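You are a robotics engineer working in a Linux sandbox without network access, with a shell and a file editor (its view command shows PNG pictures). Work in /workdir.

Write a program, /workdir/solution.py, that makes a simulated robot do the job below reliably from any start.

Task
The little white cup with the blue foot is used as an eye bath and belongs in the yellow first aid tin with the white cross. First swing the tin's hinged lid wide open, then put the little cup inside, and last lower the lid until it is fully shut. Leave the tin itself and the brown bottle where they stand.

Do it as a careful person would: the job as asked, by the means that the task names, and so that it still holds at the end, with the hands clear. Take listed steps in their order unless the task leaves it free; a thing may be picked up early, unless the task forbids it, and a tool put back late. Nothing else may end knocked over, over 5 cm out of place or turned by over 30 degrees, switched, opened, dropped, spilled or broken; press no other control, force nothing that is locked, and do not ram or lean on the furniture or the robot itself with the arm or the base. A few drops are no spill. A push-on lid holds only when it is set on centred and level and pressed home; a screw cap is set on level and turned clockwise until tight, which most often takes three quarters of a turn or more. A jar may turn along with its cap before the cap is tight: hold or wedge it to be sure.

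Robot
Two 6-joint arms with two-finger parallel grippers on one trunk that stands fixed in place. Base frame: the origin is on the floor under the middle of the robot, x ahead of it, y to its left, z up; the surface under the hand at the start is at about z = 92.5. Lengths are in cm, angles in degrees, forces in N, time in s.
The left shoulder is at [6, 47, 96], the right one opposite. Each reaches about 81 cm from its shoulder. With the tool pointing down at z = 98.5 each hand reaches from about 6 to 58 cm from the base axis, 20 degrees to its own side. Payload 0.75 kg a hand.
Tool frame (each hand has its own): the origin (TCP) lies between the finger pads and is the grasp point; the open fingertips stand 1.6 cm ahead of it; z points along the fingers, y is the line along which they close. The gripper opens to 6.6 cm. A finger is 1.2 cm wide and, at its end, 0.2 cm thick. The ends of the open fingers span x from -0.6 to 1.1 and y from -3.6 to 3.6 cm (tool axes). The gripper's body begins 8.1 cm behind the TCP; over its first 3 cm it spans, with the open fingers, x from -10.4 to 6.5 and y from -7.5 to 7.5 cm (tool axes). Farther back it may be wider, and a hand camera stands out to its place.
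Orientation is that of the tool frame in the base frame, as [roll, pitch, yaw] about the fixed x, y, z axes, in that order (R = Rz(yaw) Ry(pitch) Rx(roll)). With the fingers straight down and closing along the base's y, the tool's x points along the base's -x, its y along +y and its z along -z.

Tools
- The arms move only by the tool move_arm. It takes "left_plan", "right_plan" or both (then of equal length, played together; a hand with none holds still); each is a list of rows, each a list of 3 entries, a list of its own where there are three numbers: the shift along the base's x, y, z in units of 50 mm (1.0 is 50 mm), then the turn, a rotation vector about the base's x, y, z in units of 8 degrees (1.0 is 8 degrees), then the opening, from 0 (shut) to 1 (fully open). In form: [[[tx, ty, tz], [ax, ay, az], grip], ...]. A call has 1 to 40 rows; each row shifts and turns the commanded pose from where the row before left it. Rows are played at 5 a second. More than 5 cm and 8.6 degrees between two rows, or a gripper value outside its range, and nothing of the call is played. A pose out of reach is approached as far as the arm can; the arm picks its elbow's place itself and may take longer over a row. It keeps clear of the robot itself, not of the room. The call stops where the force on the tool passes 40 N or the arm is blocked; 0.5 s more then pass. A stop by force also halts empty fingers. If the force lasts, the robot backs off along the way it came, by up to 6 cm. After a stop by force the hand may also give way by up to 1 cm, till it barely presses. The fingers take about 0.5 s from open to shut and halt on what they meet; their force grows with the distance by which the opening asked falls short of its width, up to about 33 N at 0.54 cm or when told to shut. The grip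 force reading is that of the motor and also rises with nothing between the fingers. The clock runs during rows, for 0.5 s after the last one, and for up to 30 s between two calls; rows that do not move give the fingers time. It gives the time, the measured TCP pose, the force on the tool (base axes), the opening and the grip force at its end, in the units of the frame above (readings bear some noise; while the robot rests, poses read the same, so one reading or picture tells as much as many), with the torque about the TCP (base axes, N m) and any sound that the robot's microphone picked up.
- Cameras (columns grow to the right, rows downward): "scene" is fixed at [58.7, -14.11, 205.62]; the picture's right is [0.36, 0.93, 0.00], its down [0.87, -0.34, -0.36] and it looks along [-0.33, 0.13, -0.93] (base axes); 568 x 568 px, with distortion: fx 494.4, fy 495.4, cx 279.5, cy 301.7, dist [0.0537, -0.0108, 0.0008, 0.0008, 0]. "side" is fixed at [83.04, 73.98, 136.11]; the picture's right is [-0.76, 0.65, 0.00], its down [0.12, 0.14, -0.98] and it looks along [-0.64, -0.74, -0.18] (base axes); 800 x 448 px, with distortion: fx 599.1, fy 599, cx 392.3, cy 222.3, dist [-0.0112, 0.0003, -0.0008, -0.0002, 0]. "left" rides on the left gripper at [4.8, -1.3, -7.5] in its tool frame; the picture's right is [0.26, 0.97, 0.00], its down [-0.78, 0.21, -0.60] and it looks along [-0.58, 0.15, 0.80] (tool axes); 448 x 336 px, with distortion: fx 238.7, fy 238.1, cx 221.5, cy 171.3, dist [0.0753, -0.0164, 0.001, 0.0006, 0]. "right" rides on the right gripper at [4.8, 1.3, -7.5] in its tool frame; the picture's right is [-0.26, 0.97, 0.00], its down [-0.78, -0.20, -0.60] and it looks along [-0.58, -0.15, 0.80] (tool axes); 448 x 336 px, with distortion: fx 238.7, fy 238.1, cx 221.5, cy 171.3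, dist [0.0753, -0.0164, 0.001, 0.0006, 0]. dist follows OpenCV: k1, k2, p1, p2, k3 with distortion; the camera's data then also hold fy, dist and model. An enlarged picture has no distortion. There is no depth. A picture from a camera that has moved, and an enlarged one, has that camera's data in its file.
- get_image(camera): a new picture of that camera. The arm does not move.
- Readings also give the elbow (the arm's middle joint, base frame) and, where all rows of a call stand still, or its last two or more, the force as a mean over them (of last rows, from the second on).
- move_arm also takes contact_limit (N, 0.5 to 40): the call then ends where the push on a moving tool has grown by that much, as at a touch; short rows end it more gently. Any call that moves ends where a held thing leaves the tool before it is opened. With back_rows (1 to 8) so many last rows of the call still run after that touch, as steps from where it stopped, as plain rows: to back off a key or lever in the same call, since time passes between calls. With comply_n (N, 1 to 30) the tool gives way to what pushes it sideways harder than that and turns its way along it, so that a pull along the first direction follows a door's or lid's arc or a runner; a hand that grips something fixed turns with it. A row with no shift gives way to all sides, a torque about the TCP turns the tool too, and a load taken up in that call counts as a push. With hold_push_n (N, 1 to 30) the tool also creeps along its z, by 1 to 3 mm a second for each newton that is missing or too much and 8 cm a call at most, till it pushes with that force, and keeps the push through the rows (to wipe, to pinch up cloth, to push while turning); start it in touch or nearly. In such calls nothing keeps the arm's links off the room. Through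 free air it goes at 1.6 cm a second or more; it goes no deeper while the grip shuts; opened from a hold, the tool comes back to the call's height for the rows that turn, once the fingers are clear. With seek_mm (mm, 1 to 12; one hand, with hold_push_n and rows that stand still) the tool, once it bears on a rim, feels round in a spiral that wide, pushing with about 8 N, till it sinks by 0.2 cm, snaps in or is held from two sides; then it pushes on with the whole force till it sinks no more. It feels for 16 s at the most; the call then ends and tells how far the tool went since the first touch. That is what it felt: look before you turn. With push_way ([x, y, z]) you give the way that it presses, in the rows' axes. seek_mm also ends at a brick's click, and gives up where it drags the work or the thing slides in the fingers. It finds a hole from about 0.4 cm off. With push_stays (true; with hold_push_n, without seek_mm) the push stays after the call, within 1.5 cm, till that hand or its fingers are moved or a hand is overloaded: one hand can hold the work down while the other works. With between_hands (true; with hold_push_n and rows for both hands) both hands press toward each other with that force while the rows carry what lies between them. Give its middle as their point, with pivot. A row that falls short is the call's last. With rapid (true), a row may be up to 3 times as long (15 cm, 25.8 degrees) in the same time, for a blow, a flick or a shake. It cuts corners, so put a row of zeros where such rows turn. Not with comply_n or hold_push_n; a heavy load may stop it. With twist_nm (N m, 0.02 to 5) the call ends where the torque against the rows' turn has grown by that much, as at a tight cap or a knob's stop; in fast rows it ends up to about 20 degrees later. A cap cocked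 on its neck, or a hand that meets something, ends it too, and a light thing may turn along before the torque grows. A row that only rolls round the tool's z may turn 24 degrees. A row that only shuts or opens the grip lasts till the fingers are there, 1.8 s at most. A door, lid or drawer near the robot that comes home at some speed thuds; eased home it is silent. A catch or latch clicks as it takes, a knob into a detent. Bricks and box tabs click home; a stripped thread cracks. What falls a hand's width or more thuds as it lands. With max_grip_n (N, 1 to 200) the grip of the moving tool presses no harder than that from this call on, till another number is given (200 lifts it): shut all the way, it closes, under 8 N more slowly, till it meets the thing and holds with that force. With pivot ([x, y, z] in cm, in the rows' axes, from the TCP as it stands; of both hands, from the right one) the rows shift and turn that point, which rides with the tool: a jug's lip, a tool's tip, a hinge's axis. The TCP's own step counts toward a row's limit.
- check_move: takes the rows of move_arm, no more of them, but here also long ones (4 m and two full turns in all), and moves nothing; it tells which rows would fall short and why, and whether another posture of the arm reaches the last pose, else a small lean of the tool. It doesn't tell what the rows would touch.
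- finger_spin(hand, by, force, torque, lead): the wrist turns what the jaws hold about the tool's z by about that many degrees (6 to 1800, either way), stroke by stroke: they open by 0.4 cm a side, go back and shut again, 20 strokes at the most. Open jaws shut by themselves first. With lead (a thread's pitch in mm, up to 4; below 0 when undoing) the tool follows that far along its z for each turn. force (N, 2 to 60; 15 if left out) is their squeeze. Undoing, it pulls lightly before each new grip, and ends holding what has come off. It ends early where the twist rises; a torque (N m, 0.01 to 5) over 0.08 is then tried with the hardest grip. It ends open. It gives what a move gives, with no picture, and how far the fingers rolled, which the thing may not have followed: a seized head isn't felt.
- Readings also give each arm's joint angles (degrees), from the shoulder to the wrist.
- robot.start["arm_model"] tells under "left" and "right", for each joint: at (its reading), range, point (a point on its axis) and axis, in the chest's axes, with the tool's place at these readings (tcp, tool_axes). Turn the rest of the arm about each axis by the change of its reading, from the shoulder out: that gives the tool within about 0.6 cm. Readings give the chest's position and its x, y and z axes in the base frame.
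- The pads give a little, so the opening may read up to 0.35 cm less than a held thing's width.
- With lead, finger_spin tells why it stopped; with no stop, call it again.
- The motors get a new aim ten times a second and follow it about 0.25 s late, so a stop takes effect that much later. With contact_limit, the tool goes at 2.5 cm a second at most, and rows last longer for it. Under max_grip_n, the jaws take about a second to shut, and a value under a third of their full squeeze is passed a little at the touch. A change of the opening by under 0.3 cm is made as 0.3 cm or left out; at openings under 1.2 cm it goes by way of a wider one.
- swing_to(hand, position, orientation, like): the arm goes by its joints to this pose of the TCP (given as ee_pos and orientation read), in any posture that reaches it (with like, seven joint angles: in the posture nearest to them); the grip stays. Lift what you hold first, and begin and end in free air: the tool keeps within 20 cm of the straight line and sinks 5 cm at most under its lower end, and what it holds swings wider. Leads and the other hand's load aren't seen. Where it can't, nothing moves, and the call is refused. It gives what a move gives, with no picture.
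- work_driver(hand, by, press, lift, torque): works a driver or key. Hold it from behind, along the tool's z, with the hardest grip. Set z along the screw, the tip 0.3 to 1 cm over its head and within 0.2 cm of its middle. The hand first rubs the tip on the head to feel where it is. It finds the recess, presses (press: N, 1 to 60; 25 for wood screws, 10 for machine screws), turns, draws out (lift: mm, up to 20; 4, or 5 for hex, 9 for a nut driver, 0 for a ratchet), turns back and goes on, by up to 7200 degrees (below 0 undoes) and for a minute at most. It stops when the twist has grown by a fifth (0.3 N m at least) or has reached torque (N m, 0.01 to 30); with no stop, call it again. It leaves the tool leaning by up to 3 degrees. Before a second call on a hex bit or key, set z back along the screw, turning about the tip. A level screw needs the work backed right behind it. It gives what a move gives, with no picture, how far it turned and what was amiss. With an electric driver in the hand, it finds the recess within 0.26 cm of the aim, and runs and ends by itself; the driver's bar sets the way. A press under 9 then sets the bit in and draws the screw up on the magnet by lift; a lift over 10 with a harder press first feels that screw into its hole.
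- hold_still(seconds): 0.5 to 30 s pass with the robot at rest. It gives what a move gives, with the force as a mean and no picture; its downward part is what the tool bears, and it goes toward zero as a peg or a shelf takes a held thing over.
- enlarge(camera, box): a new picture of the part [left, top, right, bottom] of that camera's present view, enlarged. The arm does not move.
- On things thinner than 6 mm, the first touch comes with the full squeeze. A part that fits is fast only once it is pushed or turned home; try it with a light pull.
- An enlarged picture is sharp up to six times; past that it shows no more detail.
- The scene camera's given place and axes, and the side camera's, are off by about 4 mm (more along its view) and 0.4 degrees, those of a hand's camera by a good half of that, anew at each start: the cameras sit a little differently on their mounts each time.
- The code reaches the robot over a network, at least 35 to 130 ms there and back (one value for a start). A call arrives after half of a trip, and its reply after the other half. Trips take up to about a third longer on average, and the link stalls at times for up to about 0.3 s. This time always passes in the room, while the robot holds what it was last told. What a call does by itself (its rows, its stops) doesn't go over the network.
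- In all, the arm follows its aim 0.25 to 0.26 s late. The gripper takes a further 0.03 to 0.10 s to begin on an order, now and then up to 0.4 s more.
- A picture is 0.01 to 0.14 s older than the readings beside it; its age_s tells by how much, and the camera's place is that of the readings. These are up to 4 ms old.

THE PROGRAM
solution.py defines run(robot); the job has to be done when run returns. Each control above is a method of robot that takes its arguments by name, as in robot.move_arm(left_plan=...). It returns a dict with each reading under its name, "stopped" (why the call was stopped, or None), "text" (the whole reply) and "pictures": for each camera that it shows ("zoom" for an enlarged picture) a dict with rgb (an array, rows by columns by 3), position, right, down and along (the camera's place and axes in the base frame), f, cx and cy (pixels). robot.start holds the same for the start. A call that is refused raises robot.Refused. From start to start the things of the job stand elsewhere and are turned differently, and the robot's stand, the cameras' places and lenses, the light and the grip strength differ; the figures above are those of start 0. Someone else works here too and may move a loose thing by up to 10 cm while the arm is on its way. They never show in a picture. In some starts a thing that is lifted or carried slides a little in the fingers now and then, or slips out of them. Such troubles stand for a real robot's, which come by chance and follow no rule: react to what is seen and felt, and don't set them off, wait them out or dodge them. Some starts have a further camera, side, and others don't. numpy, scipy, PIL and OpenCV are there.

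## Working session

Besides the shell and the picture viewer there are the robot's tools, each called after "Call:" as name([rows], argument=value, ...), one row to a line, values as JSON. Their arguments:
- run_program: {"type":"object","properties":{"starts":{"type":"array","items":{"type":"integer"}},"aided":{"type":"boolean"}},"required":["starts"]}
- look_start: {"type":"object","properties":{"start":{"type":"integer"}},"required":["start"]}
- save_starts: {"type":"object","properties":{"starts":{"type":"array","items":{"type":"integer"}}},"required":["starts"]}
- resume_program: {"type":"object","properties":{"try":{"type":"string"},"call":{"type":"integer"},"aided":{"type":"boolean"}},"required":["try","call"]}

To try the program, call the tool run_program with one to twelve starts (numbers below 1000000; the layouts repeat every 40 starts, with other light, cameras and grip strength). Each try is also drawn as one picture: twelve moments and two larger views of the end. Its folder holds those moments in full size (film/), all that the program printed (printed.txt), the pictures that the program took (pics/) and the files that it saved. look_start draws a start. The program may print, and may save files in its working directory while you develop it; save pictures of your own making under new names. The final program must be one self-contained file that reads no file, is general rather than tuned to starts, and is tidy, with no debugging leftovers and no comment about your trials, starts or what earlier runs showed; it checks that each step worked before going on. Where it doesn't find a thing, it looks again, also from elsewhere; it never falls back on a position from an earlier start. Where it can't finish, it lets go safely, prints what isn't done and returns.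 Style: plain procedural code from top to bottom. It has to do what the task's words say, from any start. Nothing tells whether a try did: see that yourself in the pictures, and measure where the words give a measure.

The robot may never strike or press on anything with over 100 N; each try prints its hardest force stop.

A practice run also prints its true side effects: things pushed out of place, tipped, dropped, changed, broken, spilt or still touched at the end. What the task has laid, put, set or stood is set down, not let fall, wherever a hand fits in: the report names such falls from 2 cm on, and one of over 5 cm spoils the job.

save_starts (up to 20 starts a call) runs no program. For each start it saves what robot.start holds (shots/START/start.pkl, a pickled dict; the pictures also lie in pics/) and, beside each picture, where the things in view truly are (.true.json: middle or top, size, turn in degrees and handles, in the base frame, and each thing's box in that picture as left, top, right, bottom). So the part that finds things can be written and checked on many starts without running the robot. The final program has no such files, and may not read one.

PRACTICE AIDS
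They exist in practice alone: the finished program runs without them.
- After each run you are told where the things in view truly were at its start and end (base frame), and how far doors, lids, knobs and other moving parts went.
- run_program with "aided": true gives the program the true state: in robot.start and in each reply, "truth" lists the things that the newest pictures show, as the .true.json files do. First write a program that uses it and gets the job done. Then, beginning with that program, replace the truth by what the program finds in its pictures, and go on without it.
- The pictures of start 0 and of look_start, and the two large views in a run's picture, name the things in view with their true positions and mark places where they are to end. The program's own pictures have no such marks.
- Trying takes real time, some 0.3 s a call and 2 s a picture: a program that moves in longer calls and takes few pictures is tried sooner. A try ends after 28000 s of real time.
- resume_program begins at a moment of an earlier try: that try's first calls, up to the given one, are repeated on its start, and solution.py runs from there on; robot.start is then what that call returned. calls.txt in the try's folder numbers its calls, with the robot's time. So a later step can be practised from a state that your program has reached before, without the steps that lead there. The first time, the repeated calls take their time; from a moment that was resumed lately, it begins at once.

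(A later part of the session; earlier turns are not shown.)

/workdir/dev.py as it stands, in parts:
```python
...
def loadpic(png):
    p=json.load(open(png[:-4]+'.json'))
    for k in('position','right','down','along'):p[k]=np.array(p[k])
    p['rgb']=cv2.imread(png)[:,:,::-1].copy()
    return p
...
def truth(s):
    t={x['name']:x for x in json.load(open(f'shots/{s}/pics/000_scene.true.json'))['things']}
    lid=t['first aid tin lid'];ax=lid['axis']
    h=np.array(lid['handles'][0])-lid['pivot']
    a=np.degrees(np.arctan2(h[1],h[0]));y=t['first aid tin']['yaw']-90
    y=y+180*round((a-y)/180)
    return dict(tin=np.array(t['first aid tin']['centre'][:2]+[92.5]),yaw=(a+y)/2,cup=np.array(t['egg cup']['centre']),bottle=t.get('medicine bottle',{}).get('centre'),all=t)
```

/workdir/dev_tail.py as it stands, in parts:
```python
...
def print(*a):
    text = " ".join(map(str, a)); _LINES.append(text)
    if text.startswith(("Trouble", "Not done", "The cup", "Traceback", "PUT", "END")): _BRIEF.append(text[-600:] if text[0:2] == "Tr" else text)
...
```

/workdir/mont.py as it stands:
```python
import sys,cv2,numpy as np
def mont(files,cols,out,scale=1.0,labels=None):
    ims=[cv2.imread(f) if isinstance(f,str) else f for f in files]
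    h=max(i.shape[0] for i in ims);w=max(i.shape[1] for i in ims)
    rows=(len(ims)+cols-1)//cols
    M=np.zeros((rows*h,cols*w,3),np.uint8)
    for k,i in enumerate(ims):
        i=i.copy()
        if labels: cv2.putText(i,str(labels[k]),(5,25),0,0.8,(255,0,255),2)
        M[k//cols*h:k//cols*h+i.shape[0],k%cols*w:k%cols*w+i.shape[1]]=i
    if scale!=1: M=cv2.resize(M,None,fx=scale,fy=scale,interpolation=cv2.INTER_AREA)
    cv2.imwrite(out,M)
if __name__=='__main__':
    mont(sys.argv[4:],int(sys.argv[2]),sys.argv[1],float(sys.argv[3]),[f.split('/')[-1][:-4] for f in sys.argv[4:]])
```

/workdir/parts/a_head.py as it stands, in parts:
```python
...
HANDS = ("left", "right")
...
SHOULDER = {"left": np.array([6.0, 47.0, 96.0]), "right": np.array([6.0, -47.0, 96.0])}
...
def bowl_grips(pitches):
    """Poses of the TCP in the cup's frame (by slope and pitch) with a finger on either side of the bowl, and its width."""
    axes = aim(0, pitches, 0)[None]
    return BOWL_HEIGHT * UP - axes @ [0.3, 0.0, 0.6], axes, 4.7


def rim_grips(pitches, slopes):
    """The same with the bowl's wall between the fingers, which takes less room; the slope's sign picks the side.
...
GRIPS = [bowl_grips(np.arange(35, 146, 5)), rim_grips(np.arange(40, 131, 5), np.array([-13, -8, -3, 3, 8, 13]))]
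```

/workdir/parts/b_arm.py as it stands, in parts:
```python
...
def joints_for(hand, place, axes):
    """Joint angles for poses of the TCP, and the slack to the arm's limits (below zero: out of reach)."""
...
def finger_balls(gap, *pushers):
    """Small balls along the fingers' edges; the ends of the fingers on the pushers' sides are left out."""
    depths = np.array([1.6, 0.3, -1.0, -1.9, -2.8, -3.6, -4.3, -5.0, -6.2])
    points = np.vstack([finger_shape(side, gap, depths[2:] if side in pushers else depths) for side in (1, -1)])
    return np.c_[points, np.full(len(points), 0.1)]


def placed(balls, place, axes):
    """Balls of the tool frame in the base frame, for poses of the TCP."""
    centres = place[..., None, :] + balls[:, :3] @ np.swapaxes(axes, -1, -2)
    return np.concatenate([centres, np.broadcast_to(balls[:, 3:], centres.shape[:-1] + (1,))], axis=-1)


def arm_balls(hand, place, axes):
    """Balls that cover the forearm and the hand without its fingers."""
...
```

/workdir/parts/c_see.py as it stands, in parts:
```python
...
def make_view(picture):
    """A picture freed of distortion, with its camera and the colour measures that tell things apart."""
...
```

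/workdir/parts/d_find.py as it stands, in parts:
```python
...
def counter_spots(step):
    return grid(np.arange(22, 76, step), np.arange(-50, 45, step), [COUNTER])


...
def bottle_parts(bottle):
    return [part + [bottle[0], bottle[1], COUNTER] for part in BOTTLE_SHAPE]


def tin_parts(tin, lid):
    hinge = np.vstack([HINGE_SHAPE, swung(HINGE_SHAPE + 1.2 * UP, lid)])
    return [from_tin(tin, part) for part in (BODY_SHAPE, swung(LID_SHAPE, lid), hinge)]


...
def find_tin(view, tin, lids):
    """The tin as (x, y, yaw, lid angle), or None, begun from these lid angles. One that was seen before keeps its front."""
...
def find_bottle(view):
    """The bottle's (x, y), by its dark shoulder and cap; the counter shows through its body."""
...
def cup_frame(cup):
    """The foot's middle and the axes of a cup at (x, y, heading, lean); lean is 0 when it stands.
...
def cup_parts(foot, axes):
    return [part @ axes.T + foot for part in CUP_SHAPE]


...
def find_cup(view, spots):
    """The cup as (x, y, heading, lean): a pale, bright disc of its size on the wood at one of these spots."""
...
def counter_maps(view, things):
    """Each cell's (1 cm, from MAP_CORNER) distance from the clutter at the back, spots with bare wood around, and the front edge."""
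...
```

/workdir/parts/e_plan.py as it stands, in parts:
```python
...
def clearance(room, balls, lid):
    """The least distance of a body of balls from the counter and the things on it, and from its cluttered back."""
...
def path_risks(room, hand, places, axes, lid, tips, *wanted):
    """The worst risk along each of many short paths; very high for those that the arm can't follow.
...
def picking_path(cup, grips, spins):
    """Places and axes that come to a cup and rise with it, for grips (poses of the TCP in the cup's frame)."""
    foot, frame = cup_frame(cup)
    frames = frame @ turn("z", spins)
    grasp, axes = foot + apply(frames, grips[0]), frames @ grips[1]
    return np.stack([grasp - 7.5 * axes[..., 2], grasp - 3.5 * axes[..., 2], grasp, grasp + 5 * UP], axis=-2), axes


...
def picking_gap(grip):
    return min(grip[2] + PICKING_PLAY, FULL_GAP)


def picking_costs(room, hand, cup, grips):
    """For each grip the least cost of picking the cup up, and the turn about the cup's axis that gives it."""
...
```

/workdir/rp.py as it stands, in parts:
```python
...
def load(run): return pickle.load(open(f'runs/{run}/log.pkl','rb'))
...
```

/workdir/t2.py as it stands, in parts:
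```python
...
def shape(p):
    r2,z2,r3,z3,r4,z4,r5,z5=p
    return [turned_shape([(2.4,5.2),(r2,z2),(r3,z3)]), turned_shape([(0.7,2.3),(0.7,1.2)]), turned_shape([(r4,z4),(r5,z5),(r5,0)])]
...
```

```bash
cd /workdir; cat parts/d_find.py; cat t_310.py rp.py
```

```text
# ---------------------------------------------------------------- finding things

def hide_robot(view, reading, own=None):
    """Mark what the arms cover in a view; own names the hand that carries the camera."""
    for hand in HANDS:
        place, axes = pose_of(reading, hand)
        gap = reading[hand + "_gripper_width"]
        fingers = [finger_shape(side, gap, depths) @ axes.T + place
                   for side in (1, -1) for depths in ((1.6, -2.3), (-2.3, -4.5, -7.2))]
        scale = view["focal"][0] / max(length(place - view["place"]), 1.0)
        mask = silhouette(view, fingers, 5 if hand == own else int(min(1.2 * scale, 30)) + 1)
        if hand != own:
            balls = arm_balls(hand, place, axes)
            for spot, depth, radius in zip(*pixels(view, balls[:, :3]), balls[:, 3]):
                if depth > 10:
                    cv2.circle(mask, spot.astype(int).tolist(), int((radius + 1.2) * view["focal"][0] / depth), 1.0, -1)
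        view["hidden"] = np.maximum(view["hidden"], mask)


def search_spans(view, point, reach):
    """Narrowing spans in pixels for a thing at a point that may be off by reach cm."""
    widest = np.clip(reach * view["focal"][0] / length(point - view["place"]), 6, 45)
    return [int(span) for span in np.geomspace(widest, 3, 6)] + [3]


def counter_spots(step):
    return grid(np.arange(22, 76, step), np.arange(-50, 45, step), [COUNTER])


def spots_near(thing, radius):
    offsets = grid(*2 * [np.arange(-radius, radius, 0.5)])
    return np.c_[thing[:2] + offsets, np.full(len(offsets), COUNTER)][length(offsets) < radius]


def best_spots(spots, scores, least, count):
    """The best-scoring spots that lie apart from each other, with their scores."""
    chosen = []
    while len(chosen) < count and scores.max() > least:
        chosen.append((spots[scores.argmax()], scores.max()))
        scores = np.where(length(spots - chosen[-1][0]) < 5, -np.inf, scores)
    return chosen


def ring(radius, count):
    around = np.linspace(0, 2 * np.pi, count, endpoint=False)
    return radius * np.c_[np.cos(around), np.sin(around)]


def shown_share(view, spots):
    return 1 - sample(view["hidden"], spots, 1.0).mean(axis=-1)


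def shown_values(view, measure, spots):
    """A measure at pixel positions, with the mean of the visible ones in place of the hidden ones."""
    shown = sample(view["hidden"], spots, 1.0) < 0.01
    values = sample(view[measure], spots)
    mean = (values * shown).sum(axis=-1, keepdims=True) / np.maximum(shown.sum(axis=-1, keepdims=True), 1)
    return np.where(shown, values, mean)


def in_and_around(view, parts):
    """Masks of what shows of convex parts, and of a band around them."""
    shown, inside = view["hidden"] == 0, silhouette(view, parts) > 0
    band = silhouette(view, parts, int(0.2 * np.sqrt(inside.sum())) + 3) > 0
    return inside & shown, band & shown & ~inside


def is_wood(view):
    return (view["yellow"] > 0.17) & (view["yellow"] < 0.4) & (view["pale"] > 0.2) & (view["pale"] < 0.55)


def bottle_parts(bottle):
    return [part + [bottle[0], bottle[1], COUNTER] for part in BOTTLE_SHAPE]


def tin_parts(tin, lid):
    hinge = np.vstack([HINGE_SHAPE, swung(HINGE_SHAPE + 1.2 * UP, lid)])
    return [from_tin(tin, part) for part in (BODY_SHAPE, swung(LID_SHAPE, lid), hinge)]


def tin_corners(room):
    return from_tin(room["tin"], np.vstack([grid(*BODY.T), swung(grid(*LID.T), room["lid"])[4:]]))


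def as_read(parts, error, place):
    """Where parts seem to be for a camera whose reading is off by the error: a turn about the place, and a shift."""
    spin = turn_by(error[:3])
    return [(part + error[3:6] - place) @ spin + place for part in parts]


def middle_of(view, spots):
    """The (x, y), at the height of the tin's top, of the middle of the box around these pixels."""
    ray = rays(view, (spots.min(axis=0) + spots.max(axis=0)) / 2)
    return (view["place"] + ray * (COUNTER + 12 - view["place"][2]) / min(ray[2], -1e-3))[:2]


def yellow_patches(view):
    """The (x, y) of the largest yellowish and deep yellow patches that could be the tin."""
    for least in (0.4, 0.6):
        mask = cv2.morphologyEx(((view["yellow"] > least) & (view["hidden"] == 0)).astype(np.uint8),
                                cv2.MORPH_OPEN, np.ones((3, 3), np.uint8))
        _, labels, stats, _ = cv2.connectedComponentsWithStats(mask)
        for k in 1 + np.argsort(-stats[1:, cv2.CC_STAT_AREA])[:3]:
            middle = middle_of(view, np.argwhere(labels == k)[:, ::-1])
            area = stats[k, cv2.CC_STAT_AREA] * (pixels(view, np.r_[middle, COUNTER + 12])[1] / view["focal"][0]) ** 2
            if 15 < middle[0] < 85 and abs(middle[1]) < 55 and 60 < area < 1200:
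                yield middle


def find_tin(view, tin, lids):
    """The tin as (x, y, yaw, lid angle), or None, begun from these lid angles. One that was seen before keeps its front."""
    def model(numbers):
        parts = as_read(tin_parts(numbers[:3], numbers[3]), np.r_[numbers[4:], 0, 0, 0], view["place"])
        return [(parts, view["yellow"], view["hidden"])]

    def merit(fit):
        # Besides lying on edges, the outline has to take in the deep yellow; wood in glaring light is only yellowish.
        covered = np.sum(silhouette(view, model(fit[0])[0][0]) * (view["yellow"] > 0.6) * (view["hidden"] == 0))
        moved = 0.0 if tin is None else length(fit[0][:2] - tin[:2])
        return fit[1] ** 2 * fit[2] ** 0.5 * (float(covered) + 1) ** 8 / (1 + (moved / 6) ** 2)

    yaws = np.arange(0, 360, 30) if tin is None else tin[2] + np.array([-25, 0, 25])
    guesses = [] if tin is None else [(np.r_[tin, lid], 2.5) for lid in lids]
    for middle, yaw, lid in itertools.product(yellow_patches(view), yaws, lids):
        aside = middle_of(view, pixels(view, np.vstack(tin_parts(np.r_[middle, yaw], lid)))[0]) - middle
        guesses.append((np.r_[middle - aside, yaw, lid], 6.0))
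    fits = [fit_outlines(view, model, np.r_[guess, 0, 0, 0], [5, 5, 25, 8 if len(lids) > 1 else 0.01] + 3 * [view["doubt"]],
                         search_spans(view, np.r_[guess[:2], COUNTER + 12], reach)) for guess, reach in guesses]
    numbers, share, count, _ = max(fits, key=merit, default=(None, 0, 0, None))
    SHOW(view, model, numbers, share, count, _, "find")
    return np.r_[numbers[:3], np.clip(numbers[3], 0, 100)] if share > 0.45 and count > 30 else None


def cross_side(view, tin, bottle):
    """1 if the view shows that the cross is on the tin's +x side, -1 if on the other, 0 if it doesn't tell."""
    camera = into_tin(tin, view["place"])
    side = np.sign(camera[0])
    face = grid([BODY[1, 0]], np.arange(-9.0, 9.1, 0.5), np.arange(1.5, 13.0, 0.5))
    lean = (abs(camera[0]) - face[:, 0]) / np.maximum(camera[2] - face[:, 2], 1.0)
    face = face[lean * (BODY[1, 2] - face[:, 2]) > LID[1, 0] - BODY[1, 0] + 0.1]
    if not len(face):
        return 0
    across, along = np.abs(face[:, 1]), np.abs(face[:, 2] - CROSS_HEIGHT)
    inset = np.maximum(np.minimum(across, along) - CROSS_BAR, np.maximum(across, along) - CROSS_ARM)
    spots = pixels(view, from_tin(tin, face * [side, 1, 1]))[0]
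    hidden = view["hidden"] if bottle is None else np.maximum(view["hidden"], silhouette(view, bottle_parts(bottle), 4))
    shown = sample(hidden, spots, 1.0) < 0.01
    on, off = shown & (inset < -0.5), shown & (inset > 1.0)
    if min(on.sum(), off.sum()) < 30 or np.linalg.eigvalsh(np.cov(spots[on].T))[0] < 2.0:
        return 0
    yellow, light = sample(view["yellow"], spots), sample(view["light"], spots)
    if np.mean(yellow[off] > 0.45) < 0.6:
        return 0
    if np.mean(yellow[on] > 0.45) > 0.9:
        return -int(side)
    white = (yellow[on] < 0.3) & (light[on] > np.median(light[off]) - 0.3)
    return int(side) if white.mean() > 0.5 else 0


def find_bottle(view):
    """The bottle's (x, y), by its dark shoulder and cap; the counter shows through its body."""
    spots = counter_spots(0.8)
    (shoulder, depth), (cap, _) = pixels(view, spots + 12.0 * UP), pixels(view, spots + 16.5 * UP)
    scale = (view["focal"][0] / np.maximum(depth, 5.0))[:, None, None]
    inner = np.concatenate([shoulder[:, None] + scale * ring(2.2, 10), cap[:, None] + scale * ring(0.9, 5)], axis=1)
    outer = shoulder[:, None] + scale * ring(4.3, 16)
    scores = np.percentile(shown_values(view, "light", outer), 35, axis=1) - shown_values(view, "light", inner).mean(axis=1)
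    on_wood = sample(is_wood(view).astype(np.float32), outer).mean(axis=1) > 0.25
    scores[~on_wood | (shown_share(view, inner) < 0.5) | (depth < 5)] = 0
    best = (0.45, None)
    for spot, _ in best_spots(spots, scores, 0.3, 8):
        bottle, share, _, _ = fit_outlines(view, lambda xy: [(bottle_parts(xy)[1:], -0.4 * view["light"], view["hidden"])],
                                           spot[:2], [1.5, 1.5], search_spans(view, spot, 1.5))
        inside, around = in_and_around(view, bottle_parts(bottle)[1:])
        if inside.sum() > 40 and around.any():
            darker = np.median(view["light"][around]) - np.percentile(view["light"][inside], 70)
            merit = min(darker, 0.6) * is_wood(view)[around].mean() + 0.4 * share
            if merit > best[0]:
                best = (merit, bottle)
    return best[1]


def cup_frame(cup):
    """The foot's middle and the axes of a cup at (x, y, heading, lean); lean is 0 when it stands.

    x and y are those of the bowl's middle, and a lying cup's mouth points along the heading.
    """
    axes = turn("z", cup[2]) @ turn("y", cup[3])
    lowest = min((part @ axes[2]).min() for part in CUP_SHAPE)
    return np.r_[cup[:2] - BOWL_HEIGHT * axes[:2, 2], COUNTER - lowest], axes


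def bowl_middle(cup):
    foot, axes = cup_frame(cup)
    return foot + BOWL_HEIGHT * axes[:, 2]


def cup_parts(foot, axes):
    return [part @ axes.T + foot for part in CUP_SHAPE]


def cup_layers(view, parts):
    """The white bowl, and the blue foot as far as it shows beside the bowl and the stem."""
    return [(parts[:1], view["white"], view["hidden"]),
            (parts[2:], view["blue"], np.maximum(view["hidden"], silhouette(view, parts[:2], 2)))]


def cup_likeness(view, parts):
    """How well the colours in and around these parts suit a white bowl with a blue foot."""
    inside, around = in_and_around(view, parts)
    bowl = inside & (silhouette(view, parts[:1]) > 0)
    if bowl.sum() < 20 or not around.any():
        return 0.0
    pale = np.clip((view["pale"] - np.percentile(view["pale"][around], 30)) / 0.3, 0, 1)
    blue = view["blue"] > 0.12
    overlap = pale[inside].sum() / (inside.sum() + pale[around].sum())
    colour = (np.sum(blue & inside & ~bowl) - 2 * np.sum(blue & (bowl | around))) / bowl.sum()
    return (overlap + colour) * min(1.0, 0.4 + is_wood(view)[around].mean())


def find_cup(view, spots):
    """The cup as (x, y, heading, lean): a pale, bright disc of its size on the wood at one of these spots."""
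    centre, depth = pixels(view, spots + 3.3 * UP)
    scale = (view["focal"][0] / np.maximum(depth, 5.0))[:, None, None]
    inner = centre[:, None] + scale * np.vstack([ring(0.7, 4), ring(1.6, 8)])
    rim, outer = (centre[:, None] + scale * ring(radius, 16) for radius in (2.0, 3.8))
    around = shown_values(view, "pale", outer)
    scores = shown_values(view, "pale", inner).mean(axis=1) - np.percentile(around, (50, 75), axis=1).mean(axis=0)
    bright = shown_values(view, "light", rim).max(axis=1) > np.median(shown_values(view, "light", outer), axis=1) - 0.45
    scores[~bright | (np.percentile(around, 25, axis=1) > 0.55) | (depth < 5)
           | (shown_share(view, inner) < 0.6) | (shown_share(view, outer) < 0.4)] = 0
    best = (0.5, None)
    for spot, _ in best_spots(spots, scores, 0.17, 4):
        for heading, lean in [(0, 0)] + [(heading, LYING) for heading in range(0, 360, 45)]:
            def model(n):
                return [(cup_parts(*cup_frame(np.r_[n, lean])), view["pale"], view["hidden"])]
            cup, share, count, _ = fit_outlines(view, model, [spot[0], spot[1], heading], [1.5, 1.5, 25],
                                                search_spans(view, spot, 1.5)[::2])
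            cup, girth = np.r_[cup, lean], OUTLINE_STEP * count * pixels(view, spot)[1] / view["focal"][0]
            merit = cup_likeness(view, cup_parts(*cup_frame(cup))) + (0.0 if lean else 0.08)
            if girth > 9 and merit + share > 1.2 and merit > best[0]:
                best = (merit, cup)
    return best[1]


def shows_cup_inside(view, tin, lid):
    """Whether the bright ring of the cup's rim shows in the open tin, at the height that it has on top of a roll."""
    shown = (silhouette(view, tin_parts(tin, lid)[1:2], 3) == 0) & (view["hidden"] == 0) & (view["pale"] > 0.5)
    centres = grid(np.arange(-2.5, 2.6, 0.2), np.arange(-9.5, 9.6, 0.2), [ROLL_TOPS[0, 2] + CUP_HEIGHT])
    inner, rim, outer = (pixels(view, from_tin(tin, centres[:, None] + np.c_[ring(radius, 20), np.zeros(20)]))[0]
                         for radius in (1.4, 2.25, 3.0))
    brighter = sample(view["light"], rim) - np.maximum(sample(view["light"], inner), sample(view["light"], outer))
    share = np.mean((brighter > 0.15) & (sample(shown.astype(np.float32), rim) > 0.5), axis=1).max()
    DBG.append(("inside", share))
    return share > 0.5


def counter_maps(view, things):
    """Each cell's (1 cm, from MAP_CORNER) distance from the clutter at the back, spots with bare wood around, and the front edge."""
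    x, y = np.indices(MAP_SIZE) + MAP_CORNER[:, None, None]
    spots = pixels(view, np.stack([x, y, np.full(MAP_SIZE, COUNTER)], axis=-1))[0]
    covered = sample(silhouette(view, things, 4), spots) > 0.5
    wood = sample(view["hidden"], spots, 1.0) < 0.01
    beside = wood & ~covered & (sample(silhouette(view, things, 16), spots) > 0.5)
    warm = sample(cv2.blur(view["warm"], (3, 3)), spots)
    wood &= warm > np.median(warm[beside]) - 0.1
    # A wall shelf may hide the back of the counter from a camera that looks down from over there.
    wood &= (x < BACK_OF_COUNTER) | (x + view["place"][0] < 2 * BACK_OF_COUNTER + 10)
    bare = cv2.morphologyEx((wood | covered).astype(np.uint8), cv2.MORPH_CLOSE, np.ones((3, 3), np.uint8))
    bare = cv2.morphologyEx(bare, cv2.MORPH_OPEN, np.ones((9, 9), np.uint8))
    clutter = (bare == 0) & (x >= BACK_OF_COUNTER) & (y <= y[bare > 0].max(initial=0.0))
    apart, inside, from_edge, from_things = (cv2.distanceTransform(mask.astype(np.uint8), cv2.DIST_L2, 5)
                                             for mask in (~clutter, clutter, bare, ~covered))
    free = (from_edge > 5) & (from_things > 3) & (x % 3 == 0) & (y % 4 == 0) & (x < BACK_OF_COUNTER) & (np.abs(y) < 35)
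    fronts = np.where(bare > 0, x, np.inf).min(axis=0)
    return apart - inside, np.c_[x[free], y[free]], np.median(fronts[np.isfinite(fronts)]) if bare.any() else 0.0


from rp import *
R_='runs/024_start310/pics/'
_fo=calib.fit_outlines; FITS=[]
def fo(*a):
    o=_fo(*a); FITS.append((a[2],o)); return o
calib.fit_outlines=fo
v0=calib.make_view(dev.loadpic(R_+'001_scene.png')); tin=calib.find_tin(v0,None,(0,)); print(tin)
tin=np.r_[tin[:2],tin[2]%180 if tin[2]%180<90 else tin[2]%180-180]; print(tin)
ims=[]
for n in ('113','121','146','242'):
    FITS.clear(); v=calib.make_view(dev.loadpic(R_+n+'_scene.png')); print(n,calib.find_tin(v,tin,(0,25,50,75,98))); ims.append(pic(s=1)[250:,150:500])
    for g,o in sorted(FITS,key=lambda f:-f[1][1]**2*f[1][2])[:20:2]: print('   ',g[:4],o[0][:4],'%.2f'%o[1],o[2])
ims=[cv2.resize(i,None,fx=1.5,fy=1.5) for i in ims[:1]]+[cv2.imread(R_+n+'_left.png') for n in ('117','133','149','155','247')]
mont(ims,3,'m.png')
# replay helper: rebuild (rig, room, view) at a logged picture
from calib import *
SHOWN=[]
def SHOW(view, model, numbers, share, count, cov, name): SHOWN.append((view, model, numbers, share, count, cov, name))
import calib; calib.SHOW=SHOW
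_mv=calib.make_view
def mv(p):
    v=_mv(p); v['pic']=p; return v
calib.make_view=mv
class R:
    def __init__(s,f): s.f=f
    def get_image(s,camera): return s.f
    def enlarge(s,**k): return s.f
def load(run): return pickle.load(open(f'runs/{run}/log.pkl','rb'))
def at(L,call):
    f=[f for f in L['fits'] if f['call']==call][0]
    rig,room,stack=pickle.loads(pickle.dumps(f['state']))
    rig['robot']=R(f); rig['reading']=f['reading']
    room['clutter']=BACK_OF_COUNTER - MAP_CORNER[0] - np.indices(MAP_SIZE, np.float32)[0]
    return rig,room,f
def pic(k=-1,s=2):
    view, model, numbers,*_=SHOWN[k]
    return draw(view['pic'],view,model(numbers),s)
```

View /workdir/runs/025_start312/pics/130_scene.png

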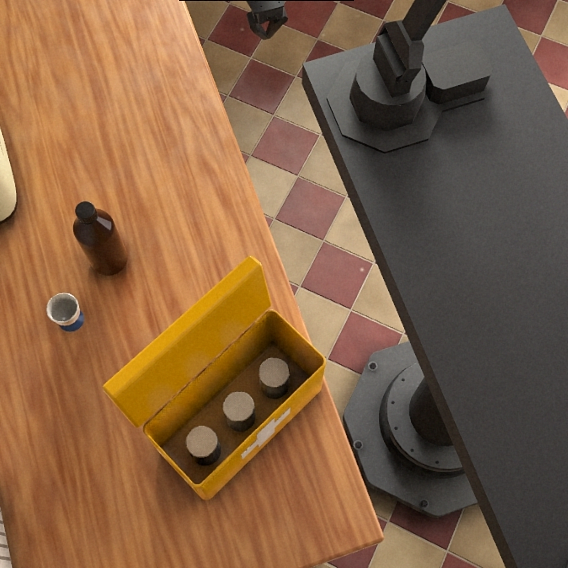

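```bash
cd /workdir; export OMP_NUM_THREADS=1; cat calib.py | head -30; cat build.sh; cat dev.py | head -60; cat parts/f_move.py
```

```text
import sys
import glob
DBG=[]
for _f in sorted(glob.glob('/workdir/parts/*.py')): exec(compile(open(_f).read(),_f,'exec'))
np.set_printoptions(suppress=True,precision=2,linewidth=170)
import dev,pickle,glob
from mont import mont
def draw(pic,view,layers,s=2):
    rgb=pic['rgb']
    if 'dist' in pic:
        K=np.array([[pic['f'],0,pic['cx']],[0,pic['fy'],pic['cy']],[0,0,1]]);rgb=cv2.undistort(rgb,K,np.array(pic['dist']))
    im=cv2.resize(rgb[:,:,::-1],None,fx=s,fy=s,interpolation=cv2.INTER_CUBIC)
    for parts,m,h in layers:
        a,b,t,n=outline(view,parts);c=pixels(view,np.vstack(parts))[0];sp=c[a]*(1-t)+c[b]*t
        o,pk,vis=edge_offsets(m,h,sp,n,4)
        for p,oo,k,v in zip(sp,o,pk,vis):
            col=(128,128,128) if not v else (0,255,0) if abs(oo)<1.5 and k>.095 else (255,0,255)
            cv2.circle(im,tuple((((p+.5)*s-.5)*8).astype(int)),10,col,-1,cv2.LINE_AA,3)
    return im
#!/bin/bash
# build.sh dev  -> solution.py with logging;  build.sh -> clean solution.py
cd /workdir
if [ "$1" = dev ]; then cat parts/*.py dev_tail.py > solution.py
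else cat parts/*.py | grep -v -e '^ *DBG\.' -e '^ *SHOW(' > solution.py; fi
python3 -c "import ast;ast.parse(open('solution.py').read())" && wc -l solution.py
import json,cv2,numpy as np,pickle
def loadpic(png):
    p=json.load(open(png[:-4]+'.json'))
    for k in('position','right','down','along'):p[k]=np.array(p[k])
    p['rgb']=cv2.imread(png)[:,:,::-1].copy()
    return p
def project(p,X):
    d=np.asarray(X,float)-p['position']; z=d@p['along']
    x=d@p['right']/z;y=d@p['down']/z
    if 'dist' in p:
        k1,k2,p1,p2,k3=p['dist'];r=x*x+y*y;s=1+k1*r+k2*r*r
        x,y=x*s+2*p1*x*y+p2*(r+2*x*x),y*s+p1*(r+2*y*y)+2*p2*x*y
    return np.stack([p['cx']+p['f']*x,p['cy']+p.get('fy',p['f'])*y],-1)
def drawbox(im,p,o,R,lo,hi,col,s=1):
    C=np.array([[a,b,c] for a in(lo[0],hi[0]) for b in(lo[1],hi[1]) for c in(lo[2],hi[2])])
    U=(project(p,C@R.T+o)+0.5)*s-0.5
    for i in range(8):
        for b in(1,2,4):
            if not i&b: cv2.line(im,tuple((U[i]*16).astype(int)),tuple((U[i|b]*16).astype(int)),col,1,cv2.LINE_AA,4)
def Rz(a):
    a=np.radians(a);return np.array([[np.cos(a),-np.sin(a),0],[np.sin(a),np.cos(a),0],[0,0,1]])
def truth(s):
    t={x['name']:x for x in json.load(open(f'shots/{s}/pics/000_scene.true.json'))['things']}
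    lid=t['first aid tin lid'];ax=lid['axis']
    h=np.array(lid['handles'][0])-lid['pivot']
    a=np.degrees(np.arctan2(h[1],h[0]));y=t['first aid tin']['yaw']-90
    y=y+180*round((a-y)/180)
    return dict(tin=np.array(t['first aid tin']['centre'][:2]+[92.5]),yaw=(a+y)/2,cup=np.array(t['egg cup']['centre']),bottle=t.get('medicine bottle',{}).get('centre'),all=t)
# ---------------------------------------------------------------- moving

def holds_cup(rig, hand):
    return rig["held"] is not None and rig["held"]["hand"] == hand


def wrist_of(rig, hand):
    place, axes = pose_of(rig["reading"], hand)
    return place - WRIST_TO_TCP * axes[:, 2]


def stopped_by_friction(rig, hand):
    """Near full stretch the joints' friction alone reads as a large force along the arm."""
    arm = wrist_of(rig, hand) - SHOULDER[hand]
    across = length(np.cross(rig["reading"][hand + "_force"], arm)) / length(arm)
    return "force" in rig["reading"]["stopped"] and length(arm) > LONGEST_REACH - 4 and across < 14


def command(rig, hand, poses, rest=0):
    """Lead the tool through poses, counted from where it is read, so that each call also takes up the arm's sag."""
    place, axes = pose_of(rig["reading"], hand)
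    grip, rows = rig["gaps"][hand] / FULL_GAP, []
    for next_place, next_axes in poses:
        shift, spin = next_place - place, turn_between(axes, next_axes)
        count = int(max(length(shift) / 3.5, length(spin) / 7.5)) + 1
        rows += [[(shift / count / 5).tolist(), (spin / count / 8).tolist(), grip]] * count
        place, axes = next_place, next_axes
    rows += [[[0.0] * 3, [0.0] * 3, grip]] * rest
    for first in range(0, len(rows), 40):
        rig["reading"] = rig["robot"].move_arm(**{hand + "_plan": rows[first:first + 40]})
        if holds_cup(rig, hand) and rig["reading"][hand + "_gripper_width"] < EMPTY_GAP:
            rig["held"], rig["cup left at"] = None, pose_of(rig["reading"], hand)[0]
            raise Unfinished("the cup slipped out of the fingers")
        if rig["reading"]["stopped"]:
            if stopped_by_friction(rig, hand):
                return
            raise Unfinished(f"the {hand} arm was stopped ({rig['reading']['stopped']})")


def set_gap(rig, hand, gap):
    rig["gaps"][hand] = min(gap, FULL_GAP)
    command(rig, hand, [], rest=4)
    return rig["reading"][hand + "_gripper_width"]


def off_by(rig, hand, place, axes):
    """How far the tool is read from a pose, with five degrees counted as a centimetre."""
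    now_place, now_axes = pose_of(rig["reading"], hand)
    return np.hypot(length(place - now_place), length(turn_between(now_axes, axes)) / 5)


def settle(rig, hand, place, axes, tolerance):
    """Go to a pose and correct toward the tolerance, without building up a hard push on what may be in the way."""
    pushed = 0.0
    for _ in range(6):
        command(rig, hand, [(place, axes)])
        off = off_by(rig, hand, place, axes)
        pushed += off
        if off < tolerance or pushed > 3.0:
            break
    if off > 2.5:
        raise Unfinished(f"the {hand} arm doesn't get where it should")


def true_pose(rig, hand):
    """The working hand's pose after allowing for its error: a turn about its wrist, and a shift."""
    place, axes = pose_of(rig["reading"], hand)
    true_axes = turn_by(rig["error"][:3]) @ axes
    return place - rig["error"][3:] + WRIST_TO_TCP * (true_axes - axes)[:, 2], true_axes


def reading_for(rig, hand, place, axes):
    """The reading at which the hand truly has this pose; at full stretch it is leaned a little toward the shoulder."""
    read_axes = turn_by(-rig["error"][:3]) @ axes
    place = place + rig["error"][3:] + WRIST_TO_TCP * (read_axes - axes)[:, 2]
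    for _ in range(12):
        wrist = place - WRIST_TO_TCP * read_axes[:, 2] - SHOULDER[hand]
        if length(wrist) > LONGEST_REACH - 0.1:
            about = np.cross(read_axes[:, 2], wrist)
            read_axes = turn_by(0.5 * about / length(about)) @ read_axes
    return place, read_axes


def creep(rig, hand, places, axes, step, tolerance):
    """Go through true poses in short straight steps, catching up at each of them."""
    place, now_axes = true_pose(rig, hand)
    for next_place, next_axes in zip(places, np.broadcast_to(axes, (len(places), 3, 3))):
        shift, spin = next_place - place, turn_between(now_axes, next_axes)
        count = int(max(length(shift), length(spin) / 5) / step) + 1
        for share in np.arange(1, count + 1) / count:
            settle(rig, hand, *reading_for(rig, hand, place + share * shift, turn_by(share * spin) @ now_axes), tolerance)
        place, now_axes = next_place, next_axes


def nudge(rig, hand, point, shift):
    """Shift a point of the tool a little. The shoulder sticks the most, so the other joints do it and the hand turns a bit."""
    place, axes = pose_of(rig["reading"], hand)
    joints, others = joints_for(hand, place, axes)[0], np.delete(np.eye(6), 1, axis=0)
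    places, turned = tool_pose(hand, joints + others)
    effects = np.hstack([places - place + (turned - axes) @ point, 0.03 * turn_between(axes, turned), 0.02 * np.eye(5)])
    change = np.linalg.lstsq(effects.T, np.r_[shift, np.zeros(8)], rcond=None)[0] @ others
    command(rig, hand, [tool_pose(hand, joints + share * change) for share in (0.25, 0.5, 0.75, 1.0)])


def true_place(rig, hand, point):
    place, axes = true_pose(rig, hand)
    return place + axes @ point


def ease(rig, hand, point, goal, step):
    """Raise or lower a point of the tool by steps to a true place, keeping it in line with that place.

    If it bears on something before, the push is taken back. Gives the way that is left.
    """
    left = goal - true_place(rig, hand, point)
    least, pushed = left[2] / step, 0.0
    DBG.append(("ways", [left]))
    while left[2] / step > 0.4:
        if pushed > 2.0:
            nudge(rig, hand, point, -1.2 * np.sign(step) * UP)
            break
        rise = step if length(left[:2]) < 0.2 + 0.3 * abs(left[2]) else step / 3
        nudge(rig, hand, point, np.r_[np.clip(0.7 * left[:2], -0.25, 0.25), rise])
        left = goal - true_place(rig, hand, point)
        least, pushed = (left[2] / step, 0.0) if left[2] / step < least - 1 else (least, pushed + abs(rise))
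        DBG.append(("ways", DBG.pop()[1] + [left]))
    DBG.append(("heights", -np.array(DBG[-1][1])[:, 2], "xy", length(np.array(DBG[-1][1])[:, :2])))
    return abs(left[2])


def cup_in_hand(grip):
    """The cup's foot and axes in the tool frame, for a grip (the TCP's pose in the cup's frame)."""
    return -grip[0] @ grip[1], grip[1].T


def tips_of(rig, hand):
    """Balls that cover a hand's fingers and what they hold."""
    fingers = finger_balls(rig["reading"][hand + "_gripper_width"])
    if not holds_cup(rig, hand):
        return fingers
    return np.vstack([fingers, placed(np.vstack([CUP_BALLS, [0.0, 0.0, 1.0, FOOT_RADIUS]]), *cup_in_hand(rig["held"]["grip"]))])


def moving_risks(rig, room, hand, places, axes, wanted):
    """Risks for a hand with whatever it holds. The cup is kept over the counter, where it isn't lost if it slips."""
    overhang = np.clip((room["edge"] + 5 - places[..., 0]) / 7, 0, 1)
    return pose_risks(room, hand, places, axes, room["lid"], tips_of(rig, hand), wanted) + 0.3 * holds_cup(rig, hand) * overhang


def plan_travel(rig, room, hand, place, axes):
    """Poses that lead by the joints to a pose, raised on the way as far as the things in between need."""
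    start, goal = (joints_for(hand, *pose)[0] for pose in (pose_of(rig["reading"], hand), (place, axes)))
    paths = []
    for early, shoulder, elbow, level in grid((0, 0.15, 0.33), (5, 0, -5, -10, -17, -26), (-20, -10, 0, 10, 20), (0, 1)):
        detour = np.array([0, shoulder, elbow, 0, -level * (shoulder + elbow), 0])
        first, second = (np.clip(start + share * (goal - start) + detour, JOINT_LOW + 4, JOINT_HIGH - 4)
                         for share in (early, 1 - early))
        paths.append(np.vstack([between(start, first, 8), between(first, second, 24), between(second, goal, 8)]))
    places, axes = tool_pose(hand, np.array(paths))
    risks = moving_risks(rig, room, hand, places, axes, FREE_ROOM + 1)
    best = np.argmin(risks.max(axis=1) + 3 * risks.mean(axis=1) + 0.02 * length(np.diff(places, axis=1)).sum(axis=1))
    if risks[best].max() > max(TOO_RISKY, risks[best, 0] + 1, risks[best, -1] + 1):
        raise Unfinished(f"there is no free way for the {hand} arm")
    return list(zip(places[best], axes[best]))


def plan_staging(rig, room, hand, place, axes, points, wanted=FREE_ROOM):
    """A place in free air with a view of the points, joined by a clear straight way to a pose close to the work."""
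    def cost(offsets):
        way = place + offsets[:, None] * np.linspace(0.1, 1.0, 7)[:, None]
        return (2 * moving_risks(rig, room, hand, way, axes, 1.5).mean(axis=1)
                + 2 * moving_risks(rig, room, hand, way[:, -1], axes, wanted)
                + 3 * view_costs(rig["cameras"][hand], way[:, -1], axes, points) + 0.08 * length(offsets))
    return place + search(cost, [(-16, 16), (-16, 16), (-5, 16)])[1]


def travel(rig, room, hand, place, axes):
    """Go to a pose in free air on a way that keeps clear of everything. The hand's error is unknown after that."""
    rig["hand"], rig["error"], rig["sighting"] = hand, np.zeros(6), None
    for _ in range(3):
        poses = plan_travel(rig, room, hand, place, axes)
        way = np.cumsum([0] + [length(b[0] - a[0]) / 2 + length(turn_between(a[1], b[1])) / 5 for a, b in zip(poses, poses[1:])])
        command(rig, hand, [poses[k] for k in np.flatnonzero(np.diff(way // 1)) + 1] + [(place, axes)], rest=1)
        if off_by(rig, hand, place, axes) < 4:
            return settle(rig, hand, place, axes, 0.7)
    raise Unfinished(f"the {hand} arm doesn't get where it should")


def park(rig, room, hands=HANDS):
    """Take hands back to where they began, out of the cameras' way, and open them if they are empty."""
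    for hand in hands:
        place, axes = pose_of(rig["robot"].start, hand)
        if off_by(rig, hand, place, axes) > 3:
            travel(rig, room, hand, place, axes)
        if not holds_cup(rig, hand) and rig["gaps"][hand] < FULL_GAP:
            set_gap(rig, hand, FULL_GAP)


def go(rig, room, hand, place, axes):
    """Bring one hand to a pose in free air, with the other one out of its way."""
    park(rig, room, [other for other in HANDS if other != hand])
    travel(rig, room, hand, place, axes)


def come_near(rig, room, hand, place, axes, points, wanted=FREE_ROOM):
    """Bring a hand to free air near a pose at the work, with these points in its camera's view."""
    go(rig, room, hand, plan_staging(rig, room, hand, place, axes, points, wanted), axes)
    rig["at work"] = True


def withdraw(rig, room):
    """Draw a hand that is at the work straight back into free air."""
    if rig["at work"]:
        place, axes = true_pose(rig, rig["hand"])
        creep(rig, rig["hand"], [plan_staging(rig, room, rig["hand"], place, axes, None)], axes, 2.5, 1.2)
        rig["at work"] = False
```

```bash
cd /workdir; export OMP_NUM_THREADS=1; cat > t_312.py <<'E'
from rp import *
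import time
R_='runs/025_start312/pics/'
scene=calib.make_view(dev.loadpic(R_+'130_scene.png'))
tin=calib.find_tin(scene,np.array([50,3,-154.]),(0,25,50,75,98)); print(tin)
bottle=calib.find_bottle(scene); cup=calib.find_cup(scene,counter_spots(0.6)); print(bottle,cup)
room={"tin":tin[:3],"lid":tin[3],"bottle":bottle,"cup":cup,"shift":np.zeros(3),"slack":2.3,"failures":[]}
things=tin_parts(tin[:3],tin[3])+bottle_parts(bottle)+cup_parts(*cup_frame(cup))
room["clutter"],room["free spots"],room["edge"]=counter_maps(scene,things)
print(room['clutter'][45:70:2,40:70:3]); print(len(room['free spots']),room['edge'])
pickle.dump(room,open('room312.pkl','wb'))
for hand in HANDS:
  for g in GRIPS:
    c,s=picking_costs(room,hand,cup,g); print(hand,g[2]); print(c.min(0)); print(s[c.argmin(0),np.arange(c.shape[1])])
print(SHOULDER, np.hypot(*(cup[:2]-SHOULDER['right'][:2])))
E
python3 t_312.py; python3 - <<'E'
import pickle,numpy as np,json,dev
for s in range(40):
    try: t=dev.truth(s)
    except Exception as e: continue
    print(s,t['cup'][:2],t['bottle'] and t['bottle'][:2],t['tin'][:2],round(t['yaw']))
E
```

```text
None
[ 61.79 -27.71] [ 69.86 -19.88   3.44   0.  ]
0 [51.6 -8.5] [59.8, -20.0] [34.2 10.1] 17
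1 [48.7 -6.2] None [55.7 13. ] -124
2 [ 34.3 -14.9] [54.0, -15.0] [39.6 14.5] -42
3 [ 42.2 -11. ] None [37.8 17.5] -151
4 [ 36.6 -25.6] [47.7, -30.0] [41.6  5.6] -59
5 [ 30.1 -30.8] [52.0, -29.6] [43.1  5.9] -7
6 [ 39.9 -10.6] None [56.4 21.9] 33
7 [ 37.6 -27.4] [45.2, -25.0] [40.7  1.1] -84
8 [ 36.7 -18.9] [57.0, -23.3] [52.8  3.1] -5
9 [ 40.1 -15.8] [51.9, -15.0] [52.2  7.4] -71
10 [ 47.  -13.1] [57.0, -15.3] [40.   6.4] -50
11 [ 45.7 -13.6] None [42.7 12.6] 112
12 [ 57.6 -30. ] [67.0, -36.1] [51.2  0.3] -100
13 [ 33.4 -15.1] [44.3, -20.0] [39.6  4.1] 35
14 [ 62.9 -10.8] None [58.8 12.9] 27
15 [39.6 -7.5] None [52.9 26.3] 89
16 [ 32.1 -13.7] [48.9, -20.0] [34.3 17.2] -22
17 [ 48. -32.] [62.0, -35.0] [42.8 -3.3] -18
18 [ 61.2 -17.4] [63.6, -25.0] [56.6  6.8] -64
19 [51.7 -8.9] [57.0, -22.7] [47.1 12.6] -179
20 [ 34.3 -24.3] [57.0, -17.7] [41.4 14.6] -94
21 [ 37.2 -27.1] [47.0, -25.0] [42.3 -1.4] -143
22 [ 38.  -35.2] [52.0, -38.2] [44.1 -8.5] -54
23 [ 46.3 -10.4] None [59.7 22.3] 13
24 [46.9  1.9] None [52.7 24. ] -173
25 [ 35.8 -17.7] [48.7, -15.0] [40.3  1.8] 64
26 [ 35.3 -26.9] [57.0, -25.3] [47.2 12.9] -112
27 [ 47.6 -19.5] [52.0, -28.3] [39.  7.] -156
28 [ 48.  -14.8] None [35.9  8.9] 176
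29 [ 46.4 -14.3] None [60.   8.5] 135
30 [ 39.9 -29.6] [52.0, -25.3] [47.7 -0.3] 58
31 [ 49.2 -23.2] None [53.  13.4] -100
32 [ 61.5 -19.8] [62.0, -28.2] [49.5  3.9] 116
33 [ 51.3 -30.8] [63.0, -30.0] [54.4  2.1] -32
34 [ 44.8 -15.8] None [50.3  6.2] -92
35 [ 31.9 -23.5] [52.0, -13.8] [50.1  3.7] 21
36 [ 43. -33.] [57.0, -36.0] [38.5 -8.5] 158
37 [ 39.  -11.9] None [51.7 10.1] 89
38 [ 47.2 -28. ] [62.0, -35.6] [48.8  2. ] 144
39 [ 38.  -31.5] [52.0, -34.5] [43.3 -0.5] 46Traceback (most recent call last):
  File "/workdir/t_312.py", line 7, in <module>
    room={"tin":tin[:3],"lid":tin[3],"bottle":bottle,"cup":cup,"shift":np.zeros(3),"slack":2.3,"failures":[]}
                ~~~^^^^
TypeError: 'NoneType' object is not subscriptable
```

```bash
cd /workdir; export OMP_NUM_THREADS=1; sed -i 's/50,3,-154\./50,3,116./' t_312.py; python3 t_312.py
```

```text
[ 49.98   2.26 115.9   92.46]
[ 61.79 -27.71] [ 69.86 -19.88   3.44   0.  ]
[[20.38 21.17 22.98 23.   23.   23.   23.   23.   23.   23.  ]
 [18.38 19.58 21.   21.   21.   21.   21.   21.   21.   21.  ]
 [16.38 17.98 19.   19.   19.   19.   19.   19.   19.   19.  ]
 [14.58 16.39 17.   17.   17.   17.   17.   17.   17.   17.  ]
 [12.99 14.8  15.   15.   15.   15.   15.   15.   15.   15.  ]
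 [11.39 13.   13.   13.   13.   13.   13.   13.   13.   13.  ]
 [ 9.8  11.   11.   11.   11.   11.   11.   11.   11.   11.  ]
 [ 8.4   9.    9.    9.    9.    9.    9.    9.    9.    9.  ]
 [ 7.    7.    7.    7.    7.    7.    7.    7.    7.    7.  ]
 [ 5.    5.    5.    5.    5.    5.    5.    5.    5.    5.  ]
 [ 3.    3.    3.    3.    3.    3.    3.    3.    3.    3.  ]
 [ 1.    1.    1.    1.    1.    1.    1.    1.    1.    1.  ]
 [-2.   -2.   -2.   -2.   -2.   -2.   -2.   -2.   -2.   -2.  ]]
28 37.0
left 4.7
[1018.29 1019.6  1021.02 1022.54 1024.13 1025.79 1027.49 1029.23 1030.99 1032.75 1034.59 1036.37 1034.01 1032.15 1030.39 1028.63 1026.9  1025.21 1023.57 1021.99 1020.5
 1019.12 1017.84]
[310 310 310 310 310 310 310 310 310 310 310 130 130 130 130 130 130 130 130 130 130 130 130]
left 0.6
[1019.48 1020.74 1022.1  1023.46 1024.83 1026.18 1027.46 1028.5  1029.37 1029.91 1030.05 1029.78 1029.11 1028.17 1026.99 1025.73 1024.33 1022.99 1021.61]
[330 290 290 340 280 350 270 260 250  30 220  60  70  80  90 170 100 160 110]
right 4.7
[ 115.55  117.61  126.81 1000.57 1002.22 1003.92 1005.65 1007.39 1009.14 1010.88 1012.93 1014.66 1012.36 1010.29 1008.55 1006.79 1005.05 1003.33 1001.83  145.92  146.96
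  116.22   68.3 ]
[350 350  40  20  20  20  20  20  20  20  20 200 200 200 200 200 200 200 190 210 220 170 160]
right 0.6
[  64.02   78.61   90.41 1001.62 1003.02 1004.4  1005.69 1006.73 1007.61 1008.15 1008.29 1008.01 1007.34 1006.39 1005.22 1003.95 1002.53 1001.15  125.23]
[  0  10  30 350  50 340  60  70  80 300 110 270 260 250 240 160 230 170 220]
{'left': array([ 6., 47., 96.]), 'right': array([  6., -47.,  96.])} 69.3802479126589
```

```bash
cd /workdir; export OMP_NUM_THREADS=1; cat > t_312b.py <<'E'
from calib import *
room=pickle.load(open('room312.pkl','rb')); cup=room['cup']; hand='right'
r=dict(room,cup=None)
for name,g in (('bowl',bowl_grips(np.array([10,15,20,25,30,35,40,45]))),('rim',rim_grips(np.array([20,25,30,35,40,45,50]),np.array([-13,-8,-3,3,8,13])))):
    spins=np.arange(0,360,3)
    places,axes=picking_path(cup,[p[:,:,None] for p in g[:2]],spins)
    risks=path_risks(r,hand,places.reshape(-1,4,3),axes.reshape(-1,1,3,3),room['lid'],finger_balls(picking_gap(g)),1.2).reshape(places.shape[:3])
    for j in range(risks.shape[1]):
        i,k=np.unravel_index(risks[:,j].argmin(),risks[:,j].shape)
        P,A=places[i,j,k],np.broadcast_to(axes[i,j,k],(4,3,3))
        arm,ab=clearance(r,arm_balls(hand,P,A),room['lid']); tip,tb=clearance(r,placed(finger_balls(picking_gap(g)),P,A),room['lid'])
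        print(name,j,i,spins[k],'risk %.1f'%risks[i,j,k],'slack',joints_for(hand,P,A)[1],'arm',arm,'tip',tip,'back',np.minimum(ab,tb))
E
python3 t_312b.py
```

```text
bowl 0 0 336 risk 42.8 slack [5.71 4.58 3.36 2.99] arm [-0.07  0.1  -0.51  0.35] tip [3.06 1.32 0.47 0.47] back [12.74  9.06  5.84  5.84]
bowl 1 0 339 risk 43.6 slack [6.71 5.44 4.08 3.3 ] arm [-0.16  1.23 -0.44 -0.44] tip [2.45 0.71 0.24 0.24] back [12.87  9.18  5.96  5.96]
bowl 2 0 339 risk 49.3 slack [6.93 5.22 3.53 2.6 ] arm [-0.58  1.91 -0.67 -0.67] tip [2.27 0.59 0.21 0.21] back [12.68  9.09  5.96  5.96]
bowl 3 0 336 risk 49.9 slack [4.83 3.47 2.07 1.03] arm [-0.94  1.76 -0.41 -0.41] tip [2.53 0.86 0.48 0.48] back [12.15  8.78  5.81  5.81]
bowl 4 0 339 risk 58.7 slack [4.81 3.45 2.05 0.88] arm [ 0.67  0.89 -1.14 -1.14] tip [1.72 0.35 0.28 0.28] back [12.15  8.84  5.96  5.96]
bowl 5 0 342 risk 82.7 slack [4.46 3.15 1.8  0.5 ] arm [ 2.36 -0.26 -1.68 -1.68] tip [ 0.81 -0.09 -0.07 -0.07] back [12.09  8.9   6.12  6.12]
bowl 6 0 348 risk 109.0 slack [4.51 3.19 1.83 0.41] arm [ 0.54 -1.94 -2.35 -2.27] tip [-0.49 -0.68 -0.75 -0.75] back [12.18  9.15  6.49  6.49]
bowl 7 0 36 risk 126.1 slack [5.34 3.87 2.39 0.85] arm [-2.86 -3.89 -4.76 -2.08] tip [-0.72  0.09  1.96  1.96] back [9.15 6.96 5.06 5.06]
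rim 0 3 348 risk 30.3 slack [7.86 6.21 4.2  3.2 ] arm [0.3  1.74 0.04 0.04] tip [4.64 3.61 3.21 3.21] back [13.65  9.93  6.71  6.71]
rim 1 3 348 risk 31.2 slack [7.05 5.15 3.31 2.18] arm [ 0.66  1.38 -0.   -0.  ] tip [4.44 3.6  3.24 3.24] back [13.37  9.78  6.65  6.65]
rim 2 3 345 risk 13.6 slack [4.57 3.06 1.55 0.31] arm [0.21 1.57 0.37 0.37] tip [4.72 3.97 3.61 3.61] back [12.78  9.4   6.43  6.43]
rim 3 5 357 risk 39.8 slack [5.03 3.49 1.94 0.59] arm [ 1.98  0.78 -0.3  -0.3 ] tip [4.16 3.03 2.75 2.75] back [13.24  9.99  7.12  7.12]
rim 4 5 3 risk 53.3 slack [4.64 3.19 1.72 0.25] arm [ 1.53 -0.33 -0.77 -0.71] tip [3.15 2.24 2.36 2.36] back [12.96  9.87  7.15  7.15]
rim 5 5 12 risk 66.8 slack [4.53 3.14 1.73 0.17] arm [-0.33 -1.79 -1.55 -0.79] tip [1.67 1.13 1.78 1.78] back [12.68  9.81  7.28  7.28]
rim 6 5 27 risk 89.2 slack [4.46 3.17 1.85 0.19] arm [-0.21 -1.98 -0.86  0.14] tip [-0.96 -0.29  1.39  1.39] back [12.31  9.74  7.49  7.49]
```

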